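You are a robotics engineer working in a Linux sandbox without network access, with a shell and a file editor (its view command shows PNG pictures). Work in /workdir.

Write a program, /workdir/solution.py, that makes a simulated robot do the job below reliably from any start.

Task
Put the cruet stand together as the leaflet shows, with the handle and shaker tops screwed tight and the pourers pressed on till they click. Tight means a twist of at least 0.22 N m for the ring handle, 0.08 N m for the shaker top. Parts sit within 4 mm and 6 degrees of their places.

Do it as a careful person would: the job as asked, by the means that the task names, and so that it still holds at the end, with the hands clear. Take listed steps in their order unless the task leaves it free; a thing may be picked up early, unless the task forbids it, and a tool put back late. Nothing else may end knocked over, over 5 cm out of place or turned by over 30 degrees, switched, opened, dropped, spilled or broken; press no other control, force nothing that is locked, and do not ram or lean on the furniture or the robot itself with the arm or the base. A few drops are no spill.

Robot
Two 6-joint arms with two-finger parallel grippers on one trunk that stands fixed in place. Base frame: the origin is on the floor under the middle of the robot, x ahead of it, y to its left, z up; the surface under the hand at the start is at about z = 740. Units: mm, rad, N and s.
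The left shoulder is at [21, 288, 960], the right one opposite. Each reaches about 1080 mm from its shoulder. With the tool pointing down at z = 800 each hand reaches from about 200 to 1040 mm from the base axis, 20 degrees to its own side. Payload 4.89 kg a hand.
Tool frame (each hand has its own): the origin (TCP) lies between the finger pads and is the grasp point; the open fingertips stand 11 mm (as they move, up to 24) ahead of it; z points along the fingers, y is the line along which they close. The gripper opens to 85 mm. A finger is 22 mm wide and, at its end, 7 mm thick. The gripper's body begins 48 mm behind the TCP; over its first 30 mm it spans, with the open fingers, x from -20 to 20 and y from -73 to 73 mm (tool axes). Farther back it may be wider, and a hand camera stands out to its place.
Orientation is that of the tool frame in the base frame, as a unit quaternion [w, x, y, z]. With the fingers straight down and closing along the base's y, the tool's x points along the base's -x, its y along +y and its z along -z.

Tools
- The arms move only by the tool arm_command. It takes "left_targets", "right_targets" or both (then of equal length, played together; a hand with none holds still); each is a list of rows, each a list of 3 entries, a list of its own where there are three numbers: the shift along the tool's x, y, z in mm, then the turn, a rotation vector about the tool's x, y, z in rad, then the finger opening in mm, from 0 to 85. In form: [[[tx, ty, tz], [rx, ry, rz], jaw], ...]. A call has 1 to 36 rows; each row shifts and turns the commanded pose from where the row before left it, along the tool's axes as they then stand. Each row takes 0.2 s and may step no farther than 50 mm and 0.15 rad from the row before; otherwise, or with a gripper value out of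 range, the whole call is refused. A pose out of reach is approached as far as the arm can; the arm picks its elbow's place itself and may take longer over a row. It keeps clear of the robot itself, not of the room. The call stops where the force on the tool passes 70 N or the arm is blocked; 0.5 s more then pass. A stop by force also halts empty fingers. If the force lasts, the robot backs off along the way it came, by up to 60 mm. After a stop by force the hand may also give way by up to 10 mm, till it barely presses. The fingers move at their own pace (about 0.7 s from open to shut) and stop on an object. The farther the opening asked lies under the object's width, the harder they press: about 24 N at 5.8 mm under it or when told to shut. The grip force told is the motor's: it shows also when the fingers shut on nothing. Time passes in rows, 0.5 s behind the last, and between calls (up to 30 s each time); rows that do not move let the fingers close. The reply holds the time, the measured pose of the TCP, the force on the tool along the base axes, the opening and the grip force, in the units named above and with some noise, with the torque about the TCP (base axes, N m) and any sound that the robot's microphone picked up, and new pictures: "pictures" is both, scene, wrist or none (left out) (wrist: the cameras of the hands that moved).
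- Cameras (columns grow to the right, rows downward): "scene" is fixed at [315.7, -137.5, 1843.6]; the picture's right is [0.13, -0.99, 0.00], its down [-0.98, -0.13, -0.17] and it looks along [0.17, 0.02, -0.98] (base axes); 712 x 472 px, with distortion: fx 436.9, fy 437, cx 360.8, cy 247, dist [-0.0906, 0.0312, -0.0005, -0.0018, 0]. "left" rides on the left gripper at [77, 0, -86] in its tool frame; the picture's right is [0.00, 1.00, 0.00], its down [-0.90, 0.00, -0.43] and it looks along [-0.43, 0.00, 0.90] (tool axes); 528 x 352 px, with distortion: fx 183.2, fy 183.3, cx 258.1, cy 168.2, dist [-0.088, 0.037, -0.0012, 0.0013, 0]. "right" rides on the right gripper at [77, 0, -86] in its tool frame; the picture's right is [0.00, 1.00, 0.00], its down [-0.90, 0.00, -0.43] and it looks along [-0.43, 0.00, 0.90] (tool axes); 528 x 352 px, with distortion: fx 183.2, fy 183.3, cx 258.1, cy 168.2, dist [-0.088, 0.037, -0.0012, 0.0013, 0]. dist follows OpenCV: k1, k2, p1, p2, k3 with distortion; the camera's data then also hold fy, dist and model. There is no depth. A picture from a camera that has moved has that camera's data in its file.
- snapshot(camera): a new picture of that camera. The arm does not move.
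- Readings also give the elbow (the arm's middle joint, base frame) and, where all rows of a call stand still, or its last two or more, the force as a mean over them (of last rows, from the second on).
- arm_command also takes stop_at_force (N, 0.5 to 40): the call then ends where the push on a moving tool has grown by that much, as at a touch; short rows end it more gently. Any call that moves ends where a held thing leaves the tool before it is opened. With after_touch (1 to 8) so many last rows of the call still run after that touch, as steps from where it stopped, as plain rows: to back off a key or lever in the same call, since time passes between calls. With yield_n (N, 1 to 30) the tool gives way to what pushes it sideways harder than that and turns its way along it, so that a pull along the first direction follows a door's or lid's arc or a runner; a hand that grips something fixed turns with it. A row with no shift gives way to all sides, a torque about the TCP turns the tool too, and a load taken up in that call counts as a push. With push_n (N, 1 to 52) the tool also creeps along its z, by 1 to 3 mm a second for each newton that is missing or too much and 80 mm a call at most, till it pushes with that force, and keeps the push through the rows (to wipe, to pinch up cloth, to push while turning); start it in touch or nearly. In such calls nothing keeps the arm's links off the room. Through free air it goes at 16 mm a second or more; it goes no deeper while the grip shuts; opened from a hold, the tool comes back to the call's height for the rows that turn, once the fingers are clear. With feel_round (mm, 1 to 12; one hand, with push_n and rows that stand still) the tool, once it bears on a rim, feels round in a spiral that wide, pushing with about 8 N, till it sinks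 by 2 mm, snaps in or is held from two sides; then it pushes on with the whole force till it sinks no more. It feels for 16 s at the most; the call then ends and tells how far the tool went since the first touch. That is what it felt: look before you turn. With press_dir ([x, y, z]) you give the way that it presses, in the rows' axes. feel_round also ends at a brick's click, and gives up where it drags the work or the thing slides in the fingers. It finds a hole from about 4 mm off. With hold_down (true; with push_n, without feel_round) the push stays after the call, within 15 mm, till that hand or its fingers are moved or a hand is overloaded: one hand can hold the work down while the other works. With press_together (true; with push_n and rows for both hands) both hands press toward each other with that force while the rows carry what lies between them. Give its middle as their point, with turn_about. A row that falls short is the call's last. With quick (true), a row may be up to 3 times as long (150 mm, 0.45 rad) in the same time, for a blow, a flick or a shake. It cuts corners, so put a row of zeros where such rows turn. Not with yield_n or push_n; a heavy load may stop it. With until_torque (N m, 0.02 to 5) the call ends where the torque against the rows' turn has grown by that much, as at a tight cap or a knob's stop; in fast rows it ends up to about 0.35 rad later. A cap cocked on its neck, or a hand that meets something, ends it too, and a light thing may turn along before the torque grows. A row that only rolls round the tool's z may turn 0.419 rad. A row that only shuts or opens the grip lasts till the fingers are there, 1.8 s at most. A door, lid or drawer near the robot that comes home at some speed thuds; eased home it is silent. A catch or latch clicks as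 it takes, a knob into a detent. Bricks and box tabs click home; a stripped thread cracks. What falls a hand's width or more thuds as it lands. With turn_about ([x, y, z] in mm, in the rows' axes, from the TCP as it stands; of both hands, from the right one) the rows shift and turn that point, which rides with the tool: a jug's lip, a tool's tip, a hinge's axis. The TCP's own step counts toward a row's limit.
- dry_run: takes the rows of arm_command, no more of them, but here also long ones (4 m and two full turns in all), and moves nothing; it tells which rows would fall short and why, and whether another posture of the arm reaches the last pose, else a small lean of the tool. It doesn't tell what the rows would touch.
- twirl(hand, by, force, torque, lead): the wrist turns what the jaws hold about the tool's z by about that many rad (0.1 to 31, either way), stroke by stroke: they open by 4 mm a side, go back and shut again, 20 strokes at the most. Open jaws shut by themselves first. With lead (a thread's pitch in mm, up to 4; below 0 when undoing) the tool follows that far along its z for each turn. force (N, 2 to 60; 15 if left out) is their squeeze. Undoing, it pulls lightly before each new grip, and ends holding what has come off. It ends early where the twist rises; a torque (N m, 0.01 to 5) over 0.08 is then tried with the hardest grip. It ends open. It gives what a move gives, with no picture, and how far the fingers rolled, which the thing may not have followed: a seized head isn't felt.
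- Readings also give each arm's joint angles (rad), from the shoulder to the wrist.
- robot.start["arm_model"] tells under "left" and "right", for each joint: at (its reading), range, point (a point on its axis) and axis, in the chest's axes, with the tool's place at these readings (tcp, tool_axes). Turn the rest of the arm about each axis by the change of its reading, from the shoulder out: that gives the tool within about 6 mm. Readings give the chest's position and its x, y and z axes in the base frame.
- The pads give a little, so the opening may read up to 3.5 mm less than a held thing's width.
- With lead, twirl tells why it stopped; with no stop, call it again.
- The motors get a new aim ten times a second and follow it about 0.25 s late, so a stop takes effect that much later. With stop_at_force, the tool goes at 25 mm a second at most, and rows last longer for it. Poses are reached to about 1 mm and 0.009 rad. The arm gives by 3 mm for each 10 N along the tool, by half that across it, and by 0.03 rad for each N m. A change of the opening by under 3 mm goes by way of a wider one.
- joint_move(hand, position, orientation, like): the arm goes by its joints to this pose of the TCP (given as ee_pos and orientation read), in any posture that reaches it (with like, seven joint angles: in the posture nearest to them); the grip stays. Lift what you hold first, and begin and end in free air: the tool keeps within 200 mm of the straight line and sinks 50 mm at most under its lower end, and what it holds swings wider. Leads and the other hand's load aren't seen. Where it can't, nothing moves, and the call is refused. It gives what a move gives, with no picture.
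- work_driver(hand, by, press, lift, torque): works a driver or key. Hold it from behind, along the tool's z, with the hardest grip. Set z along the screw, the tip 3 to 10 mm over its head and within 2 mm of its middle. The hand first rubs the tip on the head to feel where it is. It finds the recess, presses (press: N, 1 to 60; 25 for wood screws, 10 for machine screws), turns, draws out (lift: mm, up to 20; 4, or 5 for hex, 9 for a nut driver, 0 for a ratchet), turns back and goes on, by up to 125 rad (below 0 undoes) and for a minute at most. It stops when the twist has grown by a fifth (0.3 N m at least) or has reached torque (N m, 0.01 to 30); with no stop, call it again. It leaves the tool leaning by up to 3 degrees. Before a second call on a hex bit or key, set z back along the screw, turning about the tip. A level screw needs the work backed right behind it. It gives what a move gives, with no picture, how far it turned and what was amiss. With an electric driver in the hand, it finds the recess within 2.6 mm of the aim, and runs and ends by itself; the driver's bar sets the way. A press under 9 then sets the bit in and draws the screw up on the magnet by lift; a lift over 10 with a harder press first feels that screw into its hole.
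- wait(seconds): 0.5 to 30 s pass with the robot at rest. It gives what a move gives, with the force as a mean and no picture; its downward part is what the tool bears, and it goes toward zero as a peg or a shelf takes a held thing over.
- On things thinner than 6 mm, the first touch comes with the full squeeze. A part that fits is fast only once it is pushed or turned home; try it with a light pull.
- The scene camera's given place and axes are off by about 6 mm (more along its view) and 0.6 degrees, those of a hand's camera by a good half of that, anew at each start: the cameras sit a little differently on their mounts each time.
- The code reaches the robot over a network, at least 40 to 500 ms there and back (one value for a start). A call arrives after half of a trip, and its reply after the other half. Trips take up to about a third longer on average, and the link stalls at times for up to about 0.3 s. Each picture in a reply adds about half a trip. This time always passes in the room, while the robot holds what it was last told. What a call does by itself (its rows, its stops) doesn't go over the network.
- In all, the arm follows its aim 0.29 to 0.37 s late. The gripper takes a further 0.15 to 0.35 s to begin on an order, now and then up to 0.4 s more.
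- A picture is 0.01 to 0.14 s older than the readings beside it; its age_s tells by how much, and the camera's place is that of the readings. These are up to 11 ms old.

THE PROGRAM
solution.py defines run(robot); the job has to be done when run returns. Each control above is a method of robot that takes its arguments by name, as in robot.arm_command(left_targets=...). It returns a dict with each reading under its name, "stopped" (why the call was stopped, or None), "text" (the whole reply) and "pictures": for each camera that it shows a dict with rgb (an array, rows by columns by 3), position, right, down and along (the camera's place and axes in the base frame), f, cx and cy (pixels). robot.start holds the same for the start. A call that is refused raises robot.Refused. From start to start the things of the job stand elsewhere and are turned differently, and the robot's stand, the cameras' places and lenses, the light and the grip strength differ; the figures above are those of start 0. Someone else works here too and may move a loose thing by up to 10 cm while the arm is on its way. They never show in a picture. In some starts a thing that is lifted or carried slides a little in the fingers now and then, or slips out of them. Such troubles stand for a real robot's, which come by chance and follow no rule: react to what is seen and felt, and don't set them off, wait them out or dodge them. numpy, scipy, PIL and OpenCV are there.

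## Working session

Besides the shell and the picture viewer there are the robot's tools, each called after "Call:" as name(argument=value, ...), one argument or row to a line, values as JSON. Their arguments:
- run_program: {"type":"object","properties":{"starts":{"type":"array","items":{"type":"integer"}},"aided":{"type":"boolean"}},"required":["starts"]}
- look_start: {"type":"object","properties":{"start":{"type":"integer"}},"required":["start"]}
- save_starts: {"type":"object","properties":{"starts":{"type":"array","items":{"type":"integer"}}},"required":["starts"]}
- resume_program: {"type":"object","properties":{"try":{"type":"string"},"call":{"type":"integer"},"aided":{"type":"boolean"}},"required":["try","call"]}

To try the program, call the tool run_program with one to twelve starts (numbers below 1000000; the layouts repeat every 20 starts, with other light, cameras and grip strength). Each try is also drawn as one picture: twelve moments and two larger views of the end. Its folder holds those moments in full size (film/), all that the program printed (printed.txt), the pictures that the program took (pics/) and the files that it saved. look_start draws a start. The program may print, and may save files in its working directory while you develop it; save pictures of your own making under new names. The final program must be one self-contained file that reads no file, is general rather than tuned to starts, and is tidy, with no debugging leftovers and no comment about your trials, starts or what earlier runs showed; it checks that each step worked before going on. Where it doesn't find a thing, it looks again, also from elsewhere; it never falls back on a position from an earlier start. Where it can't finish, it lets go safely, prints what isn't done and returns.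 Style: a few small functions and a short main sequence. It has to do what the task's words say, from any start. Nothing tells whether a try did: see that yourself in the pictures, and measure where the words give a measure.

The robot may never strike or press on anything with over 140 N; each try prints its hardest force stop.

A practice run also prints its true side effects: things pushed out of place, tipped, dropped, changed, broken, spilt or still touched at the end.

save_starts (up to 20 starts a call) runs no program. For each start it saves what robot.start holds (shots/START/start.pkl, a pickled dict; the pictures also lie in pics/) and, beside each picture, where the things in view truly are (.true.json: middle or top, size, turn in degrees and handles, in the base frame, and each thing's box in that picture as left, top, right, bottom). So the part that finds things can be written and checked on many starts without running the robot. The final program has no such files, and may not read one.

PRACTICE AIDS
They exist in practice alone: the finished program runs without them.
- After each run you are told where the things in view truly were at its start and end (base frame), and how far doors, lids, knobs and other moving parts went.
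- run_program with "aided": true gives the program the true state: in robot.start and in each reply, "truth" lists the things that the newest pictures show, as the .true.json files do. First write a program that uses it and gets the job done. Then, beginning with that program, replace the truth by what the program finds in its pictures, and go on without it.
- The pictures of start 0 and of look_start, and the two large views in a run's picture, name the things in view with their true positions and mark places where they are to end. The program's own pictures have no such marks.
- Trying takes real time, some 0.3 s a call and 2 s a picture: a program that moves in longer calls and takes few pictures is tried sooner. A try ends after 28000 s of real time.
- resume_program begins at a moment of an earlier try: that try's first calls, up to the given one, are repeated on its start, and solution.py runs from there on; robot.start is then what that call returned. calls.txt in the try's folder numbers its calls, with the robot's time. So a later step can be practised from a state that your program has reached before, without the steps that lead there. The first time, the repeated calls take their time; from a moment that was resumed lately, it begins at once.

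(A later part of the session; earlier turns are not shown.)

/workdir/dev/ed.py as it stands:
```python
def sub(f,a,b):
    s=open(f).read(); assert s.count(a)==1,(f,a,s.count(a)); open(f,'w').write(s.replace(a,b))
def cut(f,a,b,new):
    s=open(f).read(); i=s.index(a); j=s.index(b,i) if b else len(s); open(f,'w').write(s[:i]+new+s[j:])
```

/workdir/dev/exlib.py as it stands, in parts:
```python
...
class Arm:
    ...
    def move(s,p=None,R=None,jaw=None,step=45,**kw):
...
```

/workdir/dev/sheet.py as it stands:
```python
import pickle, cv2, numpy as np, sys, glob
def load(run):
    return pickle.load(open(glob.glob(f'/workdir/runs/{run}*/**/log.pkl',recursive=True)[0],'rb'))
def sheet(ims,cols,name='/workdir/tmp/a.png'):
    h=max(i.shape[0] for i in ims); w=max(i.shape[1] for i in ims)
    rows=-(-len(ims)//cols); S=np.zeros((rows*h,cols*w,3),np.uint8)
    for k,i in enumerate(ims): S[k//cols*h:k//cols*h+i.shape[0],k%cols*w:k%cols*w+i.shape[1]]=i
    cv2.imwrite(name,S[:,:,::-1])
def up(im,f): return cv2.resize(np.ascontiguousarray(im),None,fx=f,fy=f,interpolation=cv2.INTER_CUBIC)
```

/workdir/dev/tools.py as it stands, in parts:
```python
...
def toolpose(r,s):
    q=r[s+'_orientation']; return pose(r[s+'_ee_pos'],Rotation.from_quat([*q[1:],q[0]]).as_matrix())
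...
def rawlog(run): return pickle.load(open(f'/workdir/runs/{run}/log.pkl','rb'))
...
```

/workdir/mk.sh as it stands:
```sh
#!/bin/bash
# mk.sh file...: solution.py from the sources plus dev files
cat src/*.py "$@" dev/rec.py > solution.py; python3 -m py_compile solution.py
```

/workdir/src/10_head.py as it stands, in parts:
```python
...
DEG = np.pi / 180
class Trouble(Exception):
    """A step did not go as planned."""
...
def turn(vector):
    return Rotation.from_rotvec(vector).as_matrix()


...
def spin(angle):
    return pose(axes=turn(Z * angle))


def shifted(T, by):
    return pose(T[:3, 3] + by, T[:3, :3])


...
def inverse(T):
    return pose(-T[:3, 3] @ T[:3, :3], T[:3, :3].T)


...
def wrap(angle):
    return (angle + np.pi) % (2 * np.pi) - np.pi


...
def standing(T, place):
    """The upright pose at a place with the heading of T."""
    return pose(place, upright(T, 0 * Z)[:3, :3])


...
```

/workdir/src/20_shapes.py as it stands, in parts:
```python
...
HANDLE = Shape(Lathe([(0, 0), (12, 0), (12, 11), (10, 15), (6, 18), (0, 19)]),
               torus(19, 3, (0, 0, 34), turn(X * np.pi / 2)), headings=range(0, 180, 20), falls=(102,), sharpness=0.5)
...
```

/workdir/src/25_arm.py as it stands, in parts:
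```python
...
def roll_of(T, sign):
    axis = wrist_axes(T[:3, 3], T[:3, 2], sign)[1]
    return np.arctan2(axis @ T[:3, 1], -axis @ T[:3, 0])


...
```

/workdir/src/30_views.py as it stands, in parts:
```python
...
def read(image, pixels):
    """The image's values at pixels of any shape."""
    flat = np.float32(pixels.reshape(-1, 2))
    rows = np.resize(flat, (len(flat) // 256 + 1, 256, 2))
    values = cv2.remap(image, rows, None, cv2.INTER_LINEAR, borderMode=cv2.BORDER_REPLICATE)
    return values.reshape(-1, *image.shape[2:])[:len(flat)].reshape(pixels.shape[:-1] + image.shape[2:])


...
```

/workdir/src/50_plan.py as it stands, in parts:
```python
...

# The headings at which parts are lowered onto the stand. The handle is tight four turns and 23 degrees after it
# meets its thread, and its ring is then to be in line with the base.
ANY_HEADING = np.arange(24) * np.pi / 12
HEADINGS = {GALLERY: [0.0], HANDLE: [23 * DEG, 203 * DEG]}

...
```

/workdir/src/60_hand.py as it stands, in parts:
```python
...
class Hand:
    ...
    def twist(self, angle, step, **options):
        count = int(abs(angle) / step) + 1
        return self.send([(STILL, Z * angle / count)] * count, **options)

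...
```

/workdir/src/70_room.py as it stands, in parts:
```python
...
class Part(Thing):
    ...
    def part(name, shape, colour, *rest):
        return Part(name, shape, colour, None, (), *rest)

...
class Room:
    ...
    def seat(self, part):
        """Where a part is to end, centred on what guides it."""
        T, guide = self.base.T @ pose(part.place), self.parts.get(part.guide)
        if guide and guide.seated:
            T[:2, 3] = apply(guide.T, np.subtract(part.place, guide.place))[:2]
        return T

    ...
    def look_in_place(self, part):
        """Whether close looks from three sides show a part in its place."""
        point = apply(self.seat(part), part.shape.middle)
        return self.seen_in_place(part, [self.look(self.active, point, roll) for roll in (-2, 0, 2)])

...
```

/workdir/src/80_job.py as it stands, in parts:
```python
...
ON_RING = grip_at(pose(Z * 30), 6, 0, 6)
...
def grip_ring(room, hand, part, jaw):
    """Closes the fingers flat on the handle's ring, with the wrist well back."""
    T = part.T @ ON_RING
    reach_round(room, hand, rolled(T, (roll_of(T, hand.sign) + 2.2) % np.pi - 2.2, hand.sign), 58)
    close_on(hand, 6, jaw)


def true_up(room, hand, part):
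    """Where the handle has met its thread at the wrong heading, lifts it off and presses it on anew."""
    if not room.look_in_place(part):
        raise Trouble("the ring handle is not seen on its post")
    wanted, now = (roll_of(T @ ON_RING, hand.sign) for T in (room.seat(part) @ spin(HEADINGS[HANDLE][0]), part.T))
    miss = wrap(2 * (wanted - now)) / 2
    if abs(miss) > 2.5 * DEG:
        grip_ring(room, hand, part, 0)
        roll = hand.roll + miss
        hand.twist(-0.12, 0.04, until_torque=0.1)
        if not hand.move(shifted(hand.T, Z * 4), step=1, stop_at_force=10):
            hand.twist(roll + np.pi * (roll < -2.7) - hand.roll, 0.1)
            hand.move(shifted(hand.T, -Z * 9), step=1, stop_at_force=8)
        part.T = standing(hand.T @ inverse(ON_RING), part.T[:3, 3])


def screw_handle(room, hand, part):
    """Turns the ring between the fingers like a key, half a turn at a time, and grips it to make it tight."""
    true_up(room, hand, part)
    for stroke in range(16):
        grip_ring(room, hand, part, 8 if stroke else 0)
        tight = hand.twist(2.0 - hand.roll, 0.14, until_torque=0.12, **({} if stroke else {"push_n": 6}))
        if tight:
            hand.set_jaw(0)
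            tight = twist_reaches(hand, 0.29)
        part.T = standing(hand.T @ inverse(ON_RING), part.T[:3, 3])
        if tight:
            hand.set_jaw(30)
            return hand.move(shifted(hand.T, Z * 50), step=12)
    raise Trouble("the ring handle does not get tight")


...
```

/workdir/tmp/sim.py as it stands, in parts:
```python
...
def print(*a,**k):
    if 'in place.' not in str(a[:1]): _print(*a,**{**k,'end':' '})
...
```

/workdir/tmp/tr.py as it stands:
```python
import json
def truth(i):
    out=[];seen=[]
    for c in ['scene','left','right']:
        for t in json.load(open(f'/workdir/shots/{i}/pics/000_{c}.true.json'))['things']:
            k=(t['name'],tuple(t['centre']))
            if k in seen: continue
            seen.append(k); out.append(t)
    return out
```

Call:
run_program(
  starts=[400,401,402,403,404,405,406,407,408,409,410,411],
  aided=true,
)

```text
start 400: the program ran to its end; ended at 477 s after 190 calls; force stops 0; side effects: none; picture: runs/033_start400/film.png
truly, at the start (base frame, mm): marble cruet base middle [609.0, -6.0, 816.0], turned -90.0 degrees; ring gallery middle [603.0, 288.0, 754.0], turned 177.0 degrees; wooden stem middle [771.0, 168.0, 791.0], turned -90.0 degrees; cork coaster middle [483.0, 10.0, 744.0], turned 8.0 degrees; green oil cruet middle [891.0, -266.0, 791.0], turned -26.0 degrees; cork coaster middle [492.0, 157.0, 744.0], turned 7.0 degrees; red vinegar cruet middle [577.0, -169.0, 800.0], turned -162.0 degrees; white salt shaker middle [848.0, -380.0, 775.0], turned -67.0 degrees; black pepper shaker middle [748.0, -89.0, 757.0], turned -179.0 degrees; yellow mustard pot middle [430.0, -390.0, 767.0], turned -39.0 degrees; blue pot liner middle [473.0, -143.0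, 772.0], turned -89.0 degrees; yellow pot lid middle [679.0, -156.0, 763.0], turned -118.0 degrees; ring handle middle [780.0, -23.0, 768.0], turned 148.0 degrees; green pourer middle [710.0, -76.0, 760.0], turned -115.0 degrees; red pourer middle [566.0, -408.0, 760.0], turned 43.0 degrees; shaker top middle [531.0, -249.0, 756.0], turned -18.0 degrees
truly, at the end (base frame, mm): marble cruet base middle [608.0, -6.0, 816.0], turned -91.0 degrees; ring gallery middle [606.0, -5.0, 793.0], turned -91.0 degrees; wooden stem middle [632.0, -6.0, 840.0], turned -106.0 degrees; cork coaster middle [483.0, 10.0, 744.0], turned 8.0 degrees; green oil cruet middle [891.0, -266.0, 791.0], turned -26.0 degrees; cork coaster middle [492.0, 157.0, 744.0], turned 7.0 degrees; red vinegar cruet middle [577.0, -169.0, 800.0], turned -162.0 degrees; white salt shaker middle [848.0, -380.0, 775.0], turned -67.0 degrees; black pepper shaker middle [748.0, -89.0, 757.0], turned -179.0 degrees; yellow mustard pot middle [430.0, -390.0, 767.0], turned -39.0 degrees; blue pot liner middle [473.0, -143.0, 772.0], turned -89.0 degrees; yellow pot lid middle [679.0, -156.0, 763.0], turned -118.0 degrees; ring handle middle [632.0, -6.0, 911.0], turned 83.0 degrees; green pourer middle [710.0, -76.0, 760.0], turned -115.0 degrees; red pourer middle [566.0, -408.0, 760.0], turned 43.0 degrees; shaker top middle [531.0, -249.0, 756.0], turned -18.0 degrees
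[103] OFFSET 30
[116] far true 52 believed 55.1
[122] close True true 52 believed 53.5
[132] trued true 23 believed 22.9
[189] end true -6 believed -8.2
[190] real 729 s, cpu 36 s, 191 calls

start 401: the program ran to its end; ended at 541 s after 197 calls; force stops 0; side effects: none; picture: runs/033_start401/film.png
truly, at the start (base frame, mm): marble cruet base middle [657.0, 113.0, 816.0], turned 167.0 degrees; ring gallery middle [576.0, 485.0, 754.0], turned 84.0 degrees; wooden stem middle [733.0, 298.0, 791.0], turned -87.0 degrees; cork coaster middle [560.0, 278.0, 753.0], turned -85.0 degrees; green oil cruet middle [393.0, -184.0, 791.0], turned 108.0 degrees; cork coaster middle [342.0, 170.0, 744.0], turned 105.0 degrees; red vinegar cruet middle [626.0, -24.0, 800.0], turned -116.0 degrees; white salt shaker middle [669.0, -108.0, 784.0], turned 44.0 degrees; black pepper shaker middle [367.0, -55.0, 775.0], turned 124.0 degrees; yellow mustard pot middle [585.0, -133.0, 776.0], turned -71.0 degrees; blue pot liner middle [447.0, 132.0, 772.0], turned 101.0 degrees; yellow pot lid middle [704.0, -271.0, 759.0], turned 39.0 degrees; ring handle middle [504.0, 190.0, 768.0], turned 167.0 degrees; green pourer middle [862.0, -184.0, 760.0], turned 16.0 degrees; red pourer middle [722.0, -118.0, 769.0], turned -161.0 degrees; shaker top middle [451.0, 63.0, 747.0], turned 64.0 degrees
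truly, at the end (base frame, mm): marble cruet base middle [657.0, 113.0, 816.0], turned 167.0 degrees; ring gallery middle [658.0, 115.0, 793.0], turned 167.0 degrees; wooden stem middle [652.0, 89.0, 840.0], turned -115.0 degrees; cork coaster middle [560.0, 278.0, 753.0], turned -85.0 degrees; green oil cruet middle [393.0, -184.0, 791.0], turned 108.0 degrees; cork coaster middle [342.0, 170.0, 744.0], turned 105.0 degrees; red vinegar cruet middle [626.0, -24.0, 800.0], turned -116.0 degrees; white salt shaker middle [669.0, -108.0, 784.0], turned 44.0 degrees; black pepper shaker middle [367.0, -55.0, 775.0], turned 124.0 degrees; yellow mustard pot middle [585.0, -133.0, 776.0], turned -71.0 degrees; blue pot liner middle [447.0, 132.0, 772.0], turned 101.0 degrees; yellow pot lid middle [704.0, -271.0, 759.0], turned 39.0 degrees; ring handle middle [651.0, 89.0, 911.0], turned 165.0 degrees; red pourer middle [722.0, -118.0, 769.0], turned -161.0 degrees; shaker top middle [451.0, 63.0, 747.0], turned 64.0 degrees; shaker top middle [480.0, -327.0, 747.0], turned 99.0 degrees
[56] Trouble: the left hand was stopped: stopped in row 8 (left hand): the held thing left the tool; the commanded pose is now the measured one.
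[123] OFFSET 5
[136] far true 22 believed 28.4
[142] close True true 22 believed 22.2
[143] trued true 22 believed 22.2
[196] end true -2 believed -3.2
[197] real 772 s, cpu 38 s, 198 calls

start 402: the program ran to its end; ended at 532 s after 186 calls; force stops 0; side effects: none; picture: runs/033_start402/film.png
truly, at the start (base frame, mm): marble cruet base middle [586.0, 50.0, 816.0], turned -90.0 degrees; ring gallery middle [576.0, 423.0, 753.0], turned -141.0 degrees; wooden stem middle [722.0, 214.0, 791.0], turned -91.0 degrees; cork coaster middle [420.0, 54.0, 744.0], turned 128.0 degrees; green oil cruet middle [539.0, -303.0, 800.0], turned 3.0 degrees; cork coaster middle [636.0, 228.0, 753.0], turned -102.0 degrees; red vinegar cruet middle [644.0, -234.0, 800.0], turned -180.0 degrees; white salt shaker middle [723.0, -65.0, 778.0], turned 156.0 degrees; black pepper shaker middle [387.0, -127.0, 775.0], turned -85.0 degrees; yellow mustard pot middle [374.0, -37.0, 767.0], turned -155.0 degrees; blue pot liner middle [712.0, -23.0, 772.0], turned -175.0 degrees; yellow pot lid middle [737.0, 70.0, 754.0], turned -29.0 degrees; ring handle middle [403.0, 214.0, 768.0], turned 37.0 degrees; green pourer middle [428.0, -266.0, 760.0], turned -133.0 degrees; red pourer middle [561.0, -162.0, 769.0], turned 95.0 degrees; shaker top middle [888.0, -278.0, 747.0], turned -34.0 degrees
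truly, at the end (base frame, mm): marble cruet base middle [586.0, 50.0, 816.0], turned -90.0 degrees; ring gallery middle [584.0, 50.0, 793.0], turned -90.0 degrees; wooden stem middle [610.0, 50.0, 840.0], turned -107.0 degrees; cork coaster middle [420.0, 54.0, 744.0], turned 128.0 degrees; green oil cruet middle [539.0, -303.0, 800.0], turned 3.0 degrees; cork coaster middle [636.0, 228.0, 753.0], turned -102.0 degrees; red vinegar cruet middle [644.0, -234.0, 800.0], turned -180.0 degrees; white salt shaker middle [723.0, -65.0, 778.0], turned 156.0 degrees; black pepper shaker middle [387.0, -127.0, 775.0], turned -85.0 degrees; yellow mustard pot middle [374.0, -37.0, 767.0], turned -155.0 degrees; blue pot liner middle [712.0, -23.0, 772.0], turned -175.0 degrees; yellow pot lid middle [737.0, 70.0, 754.0], turned -29.0 degrees; ring handle middle [611.0, 50.0, 911.0], turned -107.0 degrees; green pourer middle [428.0, -266.0, 760.0], turned -133.0 degrees; red pourer middle [561.0, -162.0, 769.0], turned 95.0 degrees; shaker top middle [888.0, -278.0, 747.0], turned -34.0 degrees
[106] OFFSET -12
[119] far true 12 believed 27.6
[125] close True true 12 believed 11.3
[134] trued true 23 believed 22.6
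[185] end true -17 believed -18.1
[186] real 743 s, cpu 30 s, 187 calls

start 403: the program ran to its end; ended at 463 s after 172 calls; force stops 0; side effects: none; picture: runs/033_start403/film.png
truly, at the start (base frame, mm): marble cruet base middle [426.0, 184.0, 816.0], turned 165.0 degrees; ring gallery middle [562.0, 600.0, 752.0], turned -52.0 degrees; wooden stem middle [694.0, 390.0, 791.0], turned -88.0 degrees; cork coaster middle [577.0, 347.0, 752.0], turned -109.0 degrees; green oil cruet middle [687.0, 211.0, 791.0], turned -66.0 degrees; cork coaster middle [440.0, 388.0, 750.0], turned 82.0 degrees; red vinegar cruet middle [642.0, -162.0, 800.0], turned -90.0 degrees; white salt shaker middle [546.0, -162.0, 784.0], turned 101.0 degrees; black pepper shaker middle [589.0, -248.0, 775.0], turned -90.0 degrees; yellow mustard pot middle [739.0, -38.0, 776.0], turned -97.0 degrees; blue pot liner middle [672.0, 291.0, 772.0], turned -151.0 degrees; yellow pot lid middle [663.0, -65.0, 763.0], turned 58.0 degrees; ring handle middle [740.0, 285.0, 768.0], turned 155.0 degrees; green pourer middle [888.0, -41.0, 760.0], turned 11.0 degrees; red pourer middle [672.0, 85.0, 760.0], turned -116.0 degrees; shaker top middle [403.0, -58.0, 747.0], turned -137.0 degrees
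truly, at the end (base frame, mm): marble cruet base middle [426.0, 183.0, 816.0], turned 165.0 degrees; ring gallery middle [426.0, 185.0, 793.0], turned 165.0 degrees; wooden stem middle [419.0, 159.0, 840.0], turned -119.0 degrees; cork coaster middle [577.0, 347.0, 752.0], turned -109.0 degrees; green oil cruet middle [687.0, 211.0, 791.0], turned -66.0 degrees; cork coaster middle [440.0, 388.0, 750.0], turned 82.0 degrees; red vinegar cruet middle [642.0, -162.0, 800.0], turned -90.0 degrees; white salt shaker middle [546.0, -162.0, 784.0], turned 101.0 degrees; black pepper shaker middle [589.0, -248.0, 775.0], turned -90.0 degrees; yellow mustard pot middle [739.0, -38.0, 776.0], turned -97.0 degrees; blue pot liner middle [672.0, 291.0, 772.0], turned -151.0 degrees; yellow pot lid middle [663.0, -65.0, 763.0], turned 58.0 degrees; ring handle middle [419.0, 160.0, 911.0], turned 166.0 degrees; green pourer middle [888.0, -41.0, 760.0], turned 11.0 degrees; red pourer middle [672.0, 85.0, 760.0], turned -116.0 degrees; shaker top middle [403.0, -58.0, 747.0], turned -137.0 degrees
[101] OFFSET 0
[113] far true 22 believed 28.1
[119] close True true 22 believed 22.5
[120] trued true 22 believed 22.5
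[171] end true 1 believed 0.4
[172] real 696 s, cpu 29 s, 173 calls

start 404: the program ran to its end; ended at 528 s after 180 calls; force stops 0; side effects: none; picture: runs/033_start404/film.png
truly, at the start (base frame, mm): marble cruet base middle [625.0, 5.0, 816.0], turned -95.0 degrees; ring gallery middle [532.0, 315.0, 754.0], turned 165.0 degrees; wooden stem middle [732.0, 189.0, 791.0], turned -84.0 degrees; cork coaster middle [756.0, 33.0, 744.0], turned 82.0 degrees; green oil cruet middle [831.0, -452.0, 791.0], turned 140.0 degrees; cork coaster middle [684.0, 376.0, 753.0], turned -176.0 degrees; red vinegar cruet middle [879.0, -318.0, 763.0], turned 94.0 degrees; white salt shaker middle [444.0, -108.0, 775.0], turned -134.0 degrees; black pepper shaker middle [413.0, -266.0, 775.0], turned -117.0 degrees; yellow mustard pot middle [767.0, -76.0, 767.0], turned 130.0 degrees; blue pot liner middle [665.0, -353.0, 781.0], turned 137.0 degrees; yellow pot lid middle [502.0, -428.0, 754.0], turned 166.0 degrees; ring handle middle [416.0, 76.0, 768.0], turned 22.0 degrees; green pourer middle [554.0, -197.0, 769.0], turned 42.0 degrees; red pourer middle [774.0, -211.0, 769.0], turned -105.0 degrees; shaker top middle [360.0, -128.0, 747.0], turned 165.0 degrees
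truly, at the end (base frame, mm): marble cruet base middle [625.0, 5.0, 816.0], turned -95.0 degrees; ring gallery middle [623.0, 5.0, 793.0], turned -94.0 degrees; wooden stem middle [650.0, 3.0, 840.0], turned -103.0 degrees; cork coaster middle [756.0, 33.0, 744.0], turned 82.0 degrees; green oil cruet middle [831.0, -452.0, 791.0], turned 140.0 degrees; cork coaster middle [684.0, 376.0, 753.0], turned -176.0 degrees; red vinegar cruet middle [879.0, -318.0, 763.0], turned 94.0 degrees; white salt shaker middle [444.0, -108.0, 775.0], turned -134.0 degrees; black pepper shaker middle [413.0, -266.0, 775.0], turned -117.0 degrees; yellow mustard pot middle [767.0, -76.0, 767.0], turned 130.0 degrees; blue pot liner middle [665.0, -353.0, 781.0], turned 137.0 degrees; yellow pot lid middle [502.0, -428.0, 754.0], turned 166.0 degrees; ring handle middle [650.0, 3.0, 911.0], turned -113.0 degrees; green pourer middle [554.0, -197.0, 769.0], turned 42.0 degrees; red pourer middle [774.0, -211.0, 769.0], turned -105.0 degrees; shaker top middle [360.0, -128.0, 747.0], turned 165.0 degrees
[103] OFFSET -30
[115] far true -7 believed -2.3
[121] close True true -7 believed -7.5
[130] trued true 23 believed 23.2
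[179] end true -18 believed -20.7
[180] real 776 s, cpu 31 s, 181 calls

start 405: the program ran to its end; ended at 487 s after 180 calls; force stops 0; side effects: none; picture: runs/033_start405/film.png
truly, at the start (base frame, mm): marble cruet base middle [572.0, 107.0, 816.0], turned 14.0 degrees; ring gallery middle [591.0, 467.0, 754.0], turned -167.0 degrees; wooden stem middle [766.0, 270.0, 791.0], turned -90.0 degrees; cork coaster middle [601.0, 323.0, 753.0], turned 167.0 degrees; green oil cruet middle [723.0, -302.0, 791.0], turned 81.0 degrees; cork coaster middle [424.0, 326.0, 744.0], turned 22.0 degrees; red vinegar cruet middle [604.0, -335.0, 791.0], turned -25.0 degrees; white salt shaker middle [767.0, -3.0, 784.0], turned 162.0 degrees; black pepper shaker middle [449.0, -204.0, 775.0], turned -86.0 degrees; yellow mustard pot middle [951.0, -248.0, 767.0], turned -169.0 degrees; blue pot liner middle [650.0, -18.0, 781.0], turned 35.0 degrees; yellow pot lid middle [774.0, 171.0, 754.0], turned -126.0 degrees; ring handle middle [677.0, 356.0, 777.0], turned -148.0 degrees; green pourer middle [804.0, -154.0, 769.0], turned -91.0 degrees; red pourer middle [709.0, -46.0, 769.0], turned 167.0 degrees; shaker top middle [401.0, -284.0, 747.0], turned 83.0 degrees
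truly, at the end (base frame, mm): marble cruet base middle [571.0, 107.0, 816.0], turned 14.0 degrees; ring gallery middle [572.0, 106.0, 793.0], turned 14.0 degrees; wooden stem middle [565.0, 131.0, 840.0], turned -106.0 degrees; cork coaster middle [601.0, 323.0, 753.0], turned 167.0 degrees; green oil cruet middle [723.0, -302.0, 791.0], turned 81.0 degrees; cork coaster middle [424.0, 326.0, 744.0], turned 22.0 degrees; red vinegar cruet middle [604.0, -335.0, 791.0], turned -25.0 degrees; white salt shaker middle [767.0, -3.0, 784.0], turned 162.0 degrees; black pepper shaker middle [449.0, -204.0, 775.0], turned -86.0 degrees; yellow mustard pot middle [951.0, -248.0, 767.0], turned -169.0 degrees; blue pot liner middle [650.0, -18.0, 781.0], turned 35.0 degrees; yellow pot lid middle [774.0, 171.0, 754.0], turned -126.0 degrees; ring handle middle [565.0, 131.0, 911.0], turned -169.0 degrees; green pourer middle [804.0, -154.0, 769.0], turned -91.0 degrees; red pourer middle [709.0, -46.0, 769.0], turned 167.0 degrees; shaker top middle [401.0, -284.0, 747.0], turned 83.0 degrees
[102] OFFSET 5
[114] far true 38 believed 39.9
[120] close True true 38 believed 37.5
[130] trued true 23 believed 22.7
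[179] end true -3 believed -3.7
[180] real 734 s, cpu 33 s, 181 calls

start 406: the program ran to its end; ended at 496 s after 193 calls; force stops 0; side effects: none; picture: runs/033_start406/film.png
truly, at the start (base frame, mm): marble cruet base middle [738.0, 90.0, 816.0], turned -178.0 degrees; ring gallery middle [751.0, 386.0, 754.0], turned -88.0 degrees; wooden stem middle [824.0, 211.0, 791.0], turned -93.0 degrees; cork coaster middle [550.0, 24.0, 744.0], turned 177.0 degrees; green oil cruet middle [963.0, -218.0, 791.0], turned 146.0 degrees; cork coaster middle [557.0, 125.0, 744.0], turned 163.0 degrees; red vinegar cruet middle [453.0, -213.0, 791.0], turned -165.0 degrees; white salt shaker middle [727.0, -137.0, 784.0], turned 54.0 degrees; black pepper shaker middle [667.0, -277.0, 784.0], turned -102.0 degrees; yellow mustard pot middle [801.0, -162.0, 776.0], turned -23.0 degrees; blue pot liner middle [459.0, -47.0, 772.0], turned -76.0 degrees; yellow pot lid middle [681.0, -31.0, 754.0], turned 106.0 degrees; ring handle middle [462.0, 148.0, 768.0], turned 121.0 degrees; green pourer middle [742.0, -34.0, 760.0], turned -113.0 degrees; red pourer middle [642.0, -172.0, 769.0], turned 77.0 degrees; shaker top middle [476.0, -303.0, 747.0], turned -149.0 degrees
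truly, at the end (base frame, mm): marble cruet base middle [738.0, 90.0, 816.0], turned -178.0 degrees; ring gallery middle [738.0, 92.0, 793.0], turned -177.0 degrees; wooden stem middle [739.0, 66.0, 840.0], turned -106.0 degrees; cork coaster middle [550.0, 24.0, 744.0], turned 177.0 degrees; green oil cruet middle [963.0, -218.0, 791.0], turned 146.0 degrees; cork coaster middle [557.0, 125.0, 744.0], turned 163.0 degrees; red vinegar cruet middle [453.0, -213.0, 791.0], turned -165.0 degrees; white salt shaker middle [727.0, -137.0, 784.0], turned 54.0 degrees; black pepper shaker middle [667.0, -277.0, 784.0], turned -102.0 degrees; yellow mustard pot middle [801.0, -162.0, 776.0], turned -23.0 degrees; blue pot liner middle [459.0, -47.0, 772.0], turned -76.0 degrees; yellow pot lid middle [681.0, -31.0, 754.0], turned 106.0 degrees; ring handle middle [739.0, 66.0, 911.0], turned 164.0 degrees; green pourer middle [742.0, -34.0, 760.0], turned -113.0 degrees; red pourer middle [642.0, -172.0, 769.0], turned 77.0 degrees; shaker top middle [476.0, -303.0, 747.0], turned -149.0 degrees
[105] OFFSET -12
[117] far true 11 believed 16.0
[123] close True true 11 believed 11.0
[132] trued true 23 believed 22.8
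[192] end true -18 believed -25.9
[193] real 761 s, cpu 34 s, 194 calls

start 407: the program ran to its end; ended at 591 s after 205 calls; force stops 0; side effects: none; picture: runs/033_start407/film.png
truly, at the start (base frame, mm): marble cruet base middle [568.0, 91.0, 816.0], turned -88.0 degrees; ring gallery middle [672.0, 493.0, 753.0], turned 150.0 degrees; wooden stem middle [727.0, 285.0, 791.0], turned -89.0 degrees; cork coaster middle [424.0, 119.0, 744.0], turned 65.0 degrees; green oil cruet middle [723.0, -149.0, 800.0], turned 159.0 degrees; cork coaster middle [533.0, 266.0, 753.0], turned -146.0 degrees; red vinegar cruet middle [561.0, -72.0, 800.0], turned -56.0 degrees; white salt shaker middle [399.0, -116.0, 775.0], turned -152.0 degrees; black pepper shaker middle [593.0, -350.0, 775.0], turned 33.0 degrees; yellow mustard pot middle [643.0, -74.0, 776.0], turned 46.0 degrees; blue pot liner middle [701.0, -350.0, 772.0], turned 39.0 degrees; yellow pot lid middle [637.0, -150.0, 763.0], turned 169.0 degrees; ring handle middle [423.0, 247.0, 768.0], turned 51.0 degrees; green pourer middle [428.0, -180.0, 760.0], turned 124.0 degrees; red pourer middle [482.0, -241.0, 769.0], turned 103.0 degrees; shaker top middle [833.0, -162.0, 747.0], turned 151.0 degrees
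truly, at the end (base frame, mm): marble cruet base middle [568.0, 91.0, 816.0], turned -88.0 degrees; ring gallery middle [566.0, 91.0, 793.0], turned -88.0 degrees; wooden stem middle [593.0, 92.0, 840.0], turned -100.0 degrees; cork coaster middle [424.0, 119.0, 744.0], turned 65.0 degrees; green oil cruet middle [723.0, -149.0, 800.0], turned 159.0 degrees; cork coaster middle [533.0, 266.0, 753.0], turned -146.0 degrees; red vinegar cruet middle [561.0, -72.0, 800.0], turned -56.0 degrees; white salt shaker middle [399.0, -116.0, 775.0], turned -152.0 degrees; black pepper shaker middle [593.0, -350.0, 775.0], turned 33.0 degrees; yellow mustard pot middle [643.0, -74.0, 776.0], turned 46.0 degrees; blue pot liner middle [701.0, -350.0, 772.0], turned 39.0 degrees; yellow pot lid middle [637.0, -150.0, 763.0], turned 169.0 degrees; ring handle middle [593.0, 92.0, 911.0], turned -104.0 degrees; green pourer middle [428.0, -180.0, 760.0], turned 124.0 degrees; red pourer middle [482.0, -241.0, 769.0], turned 103.0 degrees; shaker top middle [424.0, -239.0, 747.0], turned -21.0 degrees
[55] Trouble: the left hand was stopped: stopped in row 8 (left hand): the held thing left the tool; the commanded pose is now the measured one.
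[127] OFFSET -5
[139] far true 11 believed 29.2
[145] close True true 11 believed 10.3
[155] trued true 24 believed 23.5
[204] end true -16 believed -18.9
[205] real 811 s, cpu 33 s, 206 calls

start 408: the program ran to its end; ended at 496 s after 196 calls; force stops 0; side effects: none; picture: runs/033_start408/film.png
truly, at the start (base frame, mm): marble cruet base middle [638.0, 9.0, 816.0], turned -90.0 degrees; ring gallery middle [652.0, 365.0, 754.0], turned -76.0 degrees; wooden stem middle [772.0, 194.0, 791.0], turned -84.0 degrees; cork coaster middle [468.0, 24.0, 744.0], turned 70.0 degrees; green oil cruet middle [600.0, -256.0, 800.0], turned 156.0 degrees; cork coaster middle [629.0, 211.0, 753.0], turned -178.0 degrees; red vinegar cruet middle [802.0, -346.0, 800.0], turned -123.0 degrees; white salt shaker middle [461.0, -98.0, 775.0], turned 27.0 degrees; black pepper shaker middle [726.0, -182.0, 784.0], turned -137.0 degrees; yellow mustard pot middle [753.0, -14.0, 767.0], turned 103.0 degrees; blue pot liner middle [701.0, -315.0, 781.0], turned -94.0 degrees; yellow pot lid middle [398.0, -291.0, 754.0], turned -9.0 degrees; ring handle middle [799.0, -110.0, 768.0], turned 168.0 degrees; green pourer middle [541.0, 24.0, 760.0], turned 62.0 degrees; red pourer middle [791.0, -424.0, 760.0], turned 86.0 degrees; shaker top middle [514.0, -353.0, 752.0], turned 175.0 degrees
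truly, at the end (base frame, mm): marble cruet base middle [638.0, 9.0, 816.0], turned -90.0 degrees; ring gallery middle [636.0, 9.0, 793.0], turned -90.0 degrees; wooden stem middle [662.0, 8.0, 840.0], turned -67.0 degrees; cork coaster middle [468.0, 24.0, 744.0], turned 70.0 degrees; green oil cruet middle [601.0, -255.0, 800.0], turned 156.0 degrees; cork coaster middle [629.0, 211.0, 753.0], turned -178.0 degrees; red vinegar cruet middle [803.0, -344.0, 800.0], turned -123.0 degrees; white salt shaker middle [461.0, -98.0, 775.0], turned 27.0 degrees; black pepper shaker middle [726.0, -180.0, 784.0], turned -137.0 degrees; yellow mustard pot middle [753.0, -14.0, 767.0], turned 103.0 degrees; blue pot liner middle [702.0, -313.0, 781.0], turned -94.0 degrees; yellow pot lid middle [398.0, -291.0, 754.0], turned -9.0 degrees; ring handle middle [663.0, 9.0, 911.0], turned -90.0 degrees; green pourer middle [541.0, 24.0, 760.0], turned 62.0 degrees; red pourer middle [791.0, -424.0, 760.0], turned 86.0 degrees; shaker top middle [515.0, -353.0, 752.0], turned 175.0 degrees
[114] OFFSET 30
[129] far true 53 believed 27.5
[135] close True true 53 believed 52.5
[145] trued true 23 believed 23.1
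[195] end true 0 believed -0.5
[196] real 726 s, cpu 34 s, 197 calls

start 409: the program ran to its end; ended at 485 s after 183 calls; force stops 0; side effects: none; picture: runs/033_start409/film.png
truly, at the start (base frame, mm): marble cruet base middle [504.0, -5.0, 816.0], turned -86.0 degrees; ring gallery middle [534.0, 401.0, 754.0], turned 35.0 degrees; wooden stem middle [723.0, 223.0, 791.0], turned -88.0 degrees; cork coaster middle [381.0, 190.0, 744.0], turned -30.0 degrees; green oil cruet middle [705.0, -140.0, 800.0], turned 103.0 degrees; cork coaster middle [689.0, -24.0, 744.0], turned 37.0 degrees; red vinegar cruet middle [827.0, -277.0, 764.0], turned 88.0 degrees; white salt shaker middle [708.0, -406.0, 775.0], turned 8.0 degrees; black pepper shaker middle [438.0, -221.0, 775.0], turned 59.0 degrees; yellow mustard pot middle [633.0, -239.0, 776.0], turned 101.0 degrees; blue pot liner middle [426.0, -159.0, 756.0], turned -91.0 degrees; yellow pot lid middle [393.0, -325.0, 754.0], turned 174.0 degrees; ring handle middle [679.0, 106.0, 768.0], turned -55.0 degrees; green pourer middle [527.0, -248.0, 769.0], turned -157.0 degrees; red pourer middle [578.0, -331.0, 769.0], turned -33.0 degrees; shaker top middle [554.0, -424.0, 747.0], turned 113.0 degrees
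truly, at the end (base frame, mm): marble cruet base middle [504.0, -5.0, 816.0], turned -86.0 degrees; ring gallery middle [502.0, -5.0, 793.0], turned -86.0 degrees; wooden stem middle [528.0, -3.0, 840.0], turned -113.0 degrees; cork coaster middle [381.0, 190.0, 744.0], turned -30.0 degrees; green oil cruet middle [705.0, -140.0, 800.0], turned 103.0 degrees; cork coaster middle [689.0, -24.0, 744.0], turned 37.0 degrees; red vinegar cruet middle [827.0, -277.0, 764.0], turned 88.0 degrees; white salt shaker middle [708.0, -406.0, 775.0], turned 8.0 degrees; black pepper shaker middle [438.0, -221.0, 775.0], turned 59.0 degrees; yellow mustard pot middle [633.0, -239.0, 776.0], turned 101.0 degrees; blue pot liner middle [426.0, -159.0, 756.0], turned -91.0 degrees; yellow pot lid middle [393.0, -325.0, 754.0], turned 174.0 degrees; ring handle middle [529.0, -3.0, 911.0], turned -88.0 degrees; green pourer middle [527.0, -248.0, 769.0], turned -157.0 degrees; red pourer middle [578.0, -331.0, 769.0], turned -33.0 degrees; shaker top middle [554.0, -424.0, 747.0], turned 113.0 degrees
[104] OFFSET 70
[116] far true -87 believed -85.0
[122] close True true -87 believed -87.8
[131] trued true 24 believed 23.3
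[182] end true -2 believed -4.0
[183] real 689 s, cpu 31 s, 184 calls

start 410: the program ran to its end; ended at 616 s after 215 calls; force stops 0; side effects: none; picture: runs/033_start410/film.png
truly, at the start (base frame, mm): marble cruet base middle [736.0, 150.0, 816.0], turned -90.0 degrees; ring gallery middle [784.0, 448.0, 754.0], turned -21.0 degrees; wooden stem middle [865.0, 340.0, 791.0], turned -87.0 degrees; cork coaster middle [853.0, 282.0, 749.0], turned 61.0 degrees; green oil cruet middle [555.0, -46.0, 791.0], turned -97.0 degrees; cork coaster middle [610.0, 393.0, 751.0], turned 115.0 degrees; red vinegar cruet middle [885.0, -11.0, 800.0], turned -166.0 degrees; white salt shaker middle [541.0, -176.0, 775.0], turned -65.0 degrees; black pepper shaker middle [755.0, -72.0, 784.0], turned -178.0 degrees; yellow mustard pot middle [929.0, -126.0, 771.0], turned 177.0 degrees; blue pot liner middle [642.0, -311.0, 772.0], turned -146.0 degrees; yellow pot lid middle [864.0, 77.0, 754.0], turned 36.0 degrees; ring handle middle [851.0, 170.0, 768.0], turned 118.0 degrees; green pourer middle [572.0, 181.0, 760.0], turned -150.0 degrees; red pourer middle [635.0, 212.0, 760.0], turned 179.0 degrees; shaker top middle [626.0, -247.0, 747.0], turned 77.0 degrees
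truly, at the end (base frame, mm): marble cruet base middle [736.0, 150.0, 816.0], turned -90.0 degrees; ring gallery middle [735.0, 149.0, 793.0], turned -90.0 degrees; wooden stem middle [761.0, 151.0, 840.0], turned -87.0 degrees; cork coaster middle [853.0, 282.0, 749.0], turned 61.0 degrees; green oil cruet middle [555.0, -46.0, 791.0], turned -97.0 degrees; cork coaster middle [610.0, 393.0, 751.0], turned 115.0 degrees; red vinegar cruet middle [885.0, -11.0, 800.0], turned -166.0 degrees; white salt shaker middle [541.0, -176.0, 775.0], turned -65.0 degrees; black pepper shaker middle [755.0, -72.0, 784.0], turned -178.0 degrees; yellow mustard pot middle [929.0, -126.0, 771.0], turned 177.0 degrees; blue pot liner middle [642.0, -311.0, 772.0], turned -146.0 degrees; yellow pot lid middle [864.0, 77.0, 754.0], turned 36.0 degrees; ring handle middle [761.0, 150.0, 911.0], turned 73.0 degrees; green pourer middle [572.0, 181.0, 760.0], turned -150.0 degrees; red pourer middle [635.0, 212.0, 760.0], turned 179.0 degrees; shaker top middle [626.0, -247.0, 747.0], turned 77.0 degrees
[57] Trouble: the left hand was stopped: stopped in row 7 (left hand): the held thing left the tool; the commanded pose is now the measured one.
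[133] OFFSET -80
[146] far true -57 believed -56.8
[152] close True true -57 believed -55.0
[152] far true -57 believed -55.0
[158] close True true -57 believed -54.7
[168] trued true 23 believed 22.5
[214] end true -17 believed -20.0
[215] real 875 s, cpu 34 s, 216 calls

start 411: the program ran to its end; ended at 439 s after 173 calls; force stops 0; side effects: none; picture: runs/033_start411/film.png
truly, at the start (base frame, mm): marble cruet base middle [596.0, 143.0, 816.0], turned -93.0 degrees; ring gallery middle [560.0, 515.0, 754.0], turned 25.0 degrees; wooden stem middle [729.0, 324.0, 791.0], turned -88.0 degrees; cork coaster middle [585.0, 304.0, 753.0], turned -103.0 degrees; green oil cruet middle [811.0, -217.0, 791.0], turned 59.0 degrees; cork coaster middle [733.0, 214.0, 744.0], turned -39.0 degrees; red vinegar cruet middle [440.0, -264.0, 791.0], turned -41.0 degrees; white salt shaker middle [710.0, -105.0, 784.0], turned 75.0 degrees; black pepper shaker middle [419.0, -128.0, 775.0], turned 123.0 degrees; yellow mustard pot middle [642.0, -5.0, 776.0], turned -166.0 degrees; blue pot liner middle [624.0, -75.0, 781.0], turned -138.0 degrees; yellow pot lid middle [673.0, -266.0, 754.0], turned -85.0 degrees; ring handle middle [434.0, 239.0, 768.0], turned 37.0 degrees; green pourer middle [401.0, -22.0, 760.0], turned 142.0 degrees; red pourer middle [509.0, -29.0, 769.0], turned -96.0 degrees; shaker top middle [705.0, -182.0, 756.0], turned -28.0 degrees
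truly, at the end (base frame, mm): marble cruet base middle [596.0, 143.0, 816.0], turned -93.0 degrees; ring gallery middle [594.0, 143.0, 793.0], turned -93.0 degrees; wooden stem middle [620.0, 141.0, 840.0], turned -91.0 degrees; cork coaster middle [585.0, 304.0, 753.0], turned -103.0 degrees; green oil cruet middle [811.0, -217.0, 791.0], turned 59.0 degrees; cork coaster middle [733.0, 214.0, 744.0], turned -39.0 degrees; red vinegar cruet middle [440.0, -264.0, 791.0], turned -41.0 degrees; white salt shaker middle [710.0, -105.0, 784.0], turned 75.0 degrees; black pepper shaker middle [419.0, -128.0, 775.0], turned 123.0 degrees; yellow mustard pot middle [642.0, -5.0, 776.0], turned -166.0 degrees; blue pot liner middle [624.0, -75.0, 781.0], turned -138.0 degrees; yellow pot lid middle [673.0, -266.0, 754.0], turned -85.0 degrees; ring handle middle [620.0, 142.0, 911.0], turned -93.0 degrees; green pourer middle [401.0, -22.0, 760.0], turned 142.0 degrees; red pourer middle [509.0, -29.0, 769.0], turned -96.0 degrees; shaker top middle [705.0, -182.0, 756.0], turned -28.0 degrees
[102] OFFSET 0
[114] far true 24 believed 8.8
[120] close True true 24 believed 22.8
[121] trued true 24 believed 22.8
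[172] end true 0 believed -1.7
[173] real 644 s, cpu 31 s, 174 calls
```

```bash
cd /workdir; cat > tmp/tq.py <<'EOF'
exec(open('/workdir/dev/tools.py').read())
for run in sys.argv[1:]:
    L=rawlog(run); b=[t for x in L[-8:] for t in x[2].get('truth') or [] if 'base' in t['name']][0]['yaw']
    k=max(i for i,x in enumerate(L) if x[1].get('until_torque')==0.12); out=[]
    k0=k-4 if L[k-4][2]['stopped'] else k
    for n,kw,r in L[k0:]:
        s='left' if 'left_targets' in kw else 'right'; T=toolpose(r,s); j=kw[s+'_targets'][-1][2]
        if j==30: break
        out.append('%s%.0f:%.2f'%('*'*bool(r['stopped'])+('j%d '%j if j else ''),(np.degrees(np.arctan2(T[1,0],T[0,0]))-b+90)%180-90,r[s+'_moment'][2]))
    print(run[-3:],' '.join(out))
EOF
python3 tmp/tq.py $(ls runs | grep 033_)
```

```text
400 *j8 12:0.06 12:0.11 10:0.19 9:0.17 7:0.24 5:0.25 2:0.27 1:0.29 -1:0.21 -3:0.29 -5:0.34 -7:0.34
401 *j8 10:0.05 11:0.14 9:0.22 7:0.19 5:0.23 3:0.24 1:0.26 -1:0.30 -3:0.35
402 *j8 -6:0.02 -6:0.07 -8:0.21 -10:0.23 -12:0.22 -14:0.30 -16:0.33 -18:0.27
403 *j8 9:0.00 10:0.15 8:0.20 6:0.18 4:0.27 2:0.30 -0:0.32
404 *j8 -11:0.07 -11:0.07 -13:0.17 -15:0.27 -17:0.25 -19:0.32 -20:0.31
405 *j8 6:0.01 7:0.16 5:0.20 3:0.25 0:0.28 -1:0.32 -3:0.27
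406 *j8 5:-0.05 5:-0.04 4:0.10 2:0.09 -0:0.13 -2:0.12 -4:0.18 -6:0.16 -8:0.20 -10:0.22 -12:0.27 -14:0.28 -16:0.24 -18:0.22 -20:0.25 -22:0.31 -24:0.30 -26:0.32
407 *j8 -11:0.12 -11:0.12 -13:0.19 -15:0.27 -17:0.29 -19:0.32
408 *j8 11:0.04 11:0.15 9:0.22 7:0.29 5:0.24 3:0.25 1:0.34 -1:0.29
409 *j8 10:-0.01 10:0.06 9:0.17 7:0.21 5:0.22 3:0.24 1:0.30 -1:0.28 -3:0.37
410 *j8 -11:0.09 -10:0.05 -12:0.18 -14:0.21 -16:0.30 -18:0.29 -20:0.32
411 *j8 14:0.04 14:0.12 12:0.18 11:0.17 8:0.24 6:0.22 4:0.26 3:0.28 1:0.31 -1:0.34
```

```bash
cd /workdir; python3 - <<'EOF'
exec(open('/workdir/dev/ed.py').read())
cut('src/80_job.py','def true_up(','def screw_handle(','''def true_up(room, hand, part):
    """Where the handle has met its thread at the wrong heading, lifts it off and presses it on anew.
    It comes to the new heading from behind, since the thread catches again only after a forward turn."""
    if not room.look_in_place(part):
        raise Trouble("the ring handle is not seen on its post")
    wanted, now = (roll_of(T @ ON_RING, hand.sign) for T in (room.seat(part) @ spin(HEADINGS[HANDLE][0]), part.T))
    miss = wrap(2 * (wanted - now)) / 2
    if abs(miss) > 2.5 * DEG:
        grip_ring(room, hand, part, 0)
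        roll = hand.roll + miss + np.pi * (hand.roll + miss < -2.3)
        hand.twist(-0.12, 0.04, until_torque=0.1)
        if not hand.move(shifted(hand.T, Z * 4), step=1, stop_at_force=10):
            for goal in (roll - 0.45, roll):
                hand.twist(goal - hand.roll, 0.1)
            hand.move(shifted(hand.T, -Z * 9), step=1, stop_at_force=8)
        part.T = standing(hand.T @ inverse(ON_RING), part.T[:3, 3])


''')
sub('src/50_plan.py','four turns and 23 degrees','four turns and 24 degrees')
sub('src/50_plan.py','[23 * DEG, 203 * DEG]','[24 * DEG, 204 * DEG]')
EOF
sed -i 's/\[0, 5, -5, 12, -12, 30, -30, 70, -80\]\[int(abs(REC.start\[.left_ee_pos.\]\[0\]) \* 10) % 9\]/[4, 6, -5, 9, -12, 30, -30, 70, -80][int(abs(REC.start["left_ee_pos"][0]) * 10) % 9]/' dev/handle2.py; grep -n "off = \[" dev/handle2.py; ./mk.sh dev/dbg.py dev/handle2.py
```

```text
8:        off = [4, 6, -5, 9, -12, 30, -30, 70, -80][int(abs(REC.start["left_ee_pos"][0]) * 10) % 9] * DEG
```

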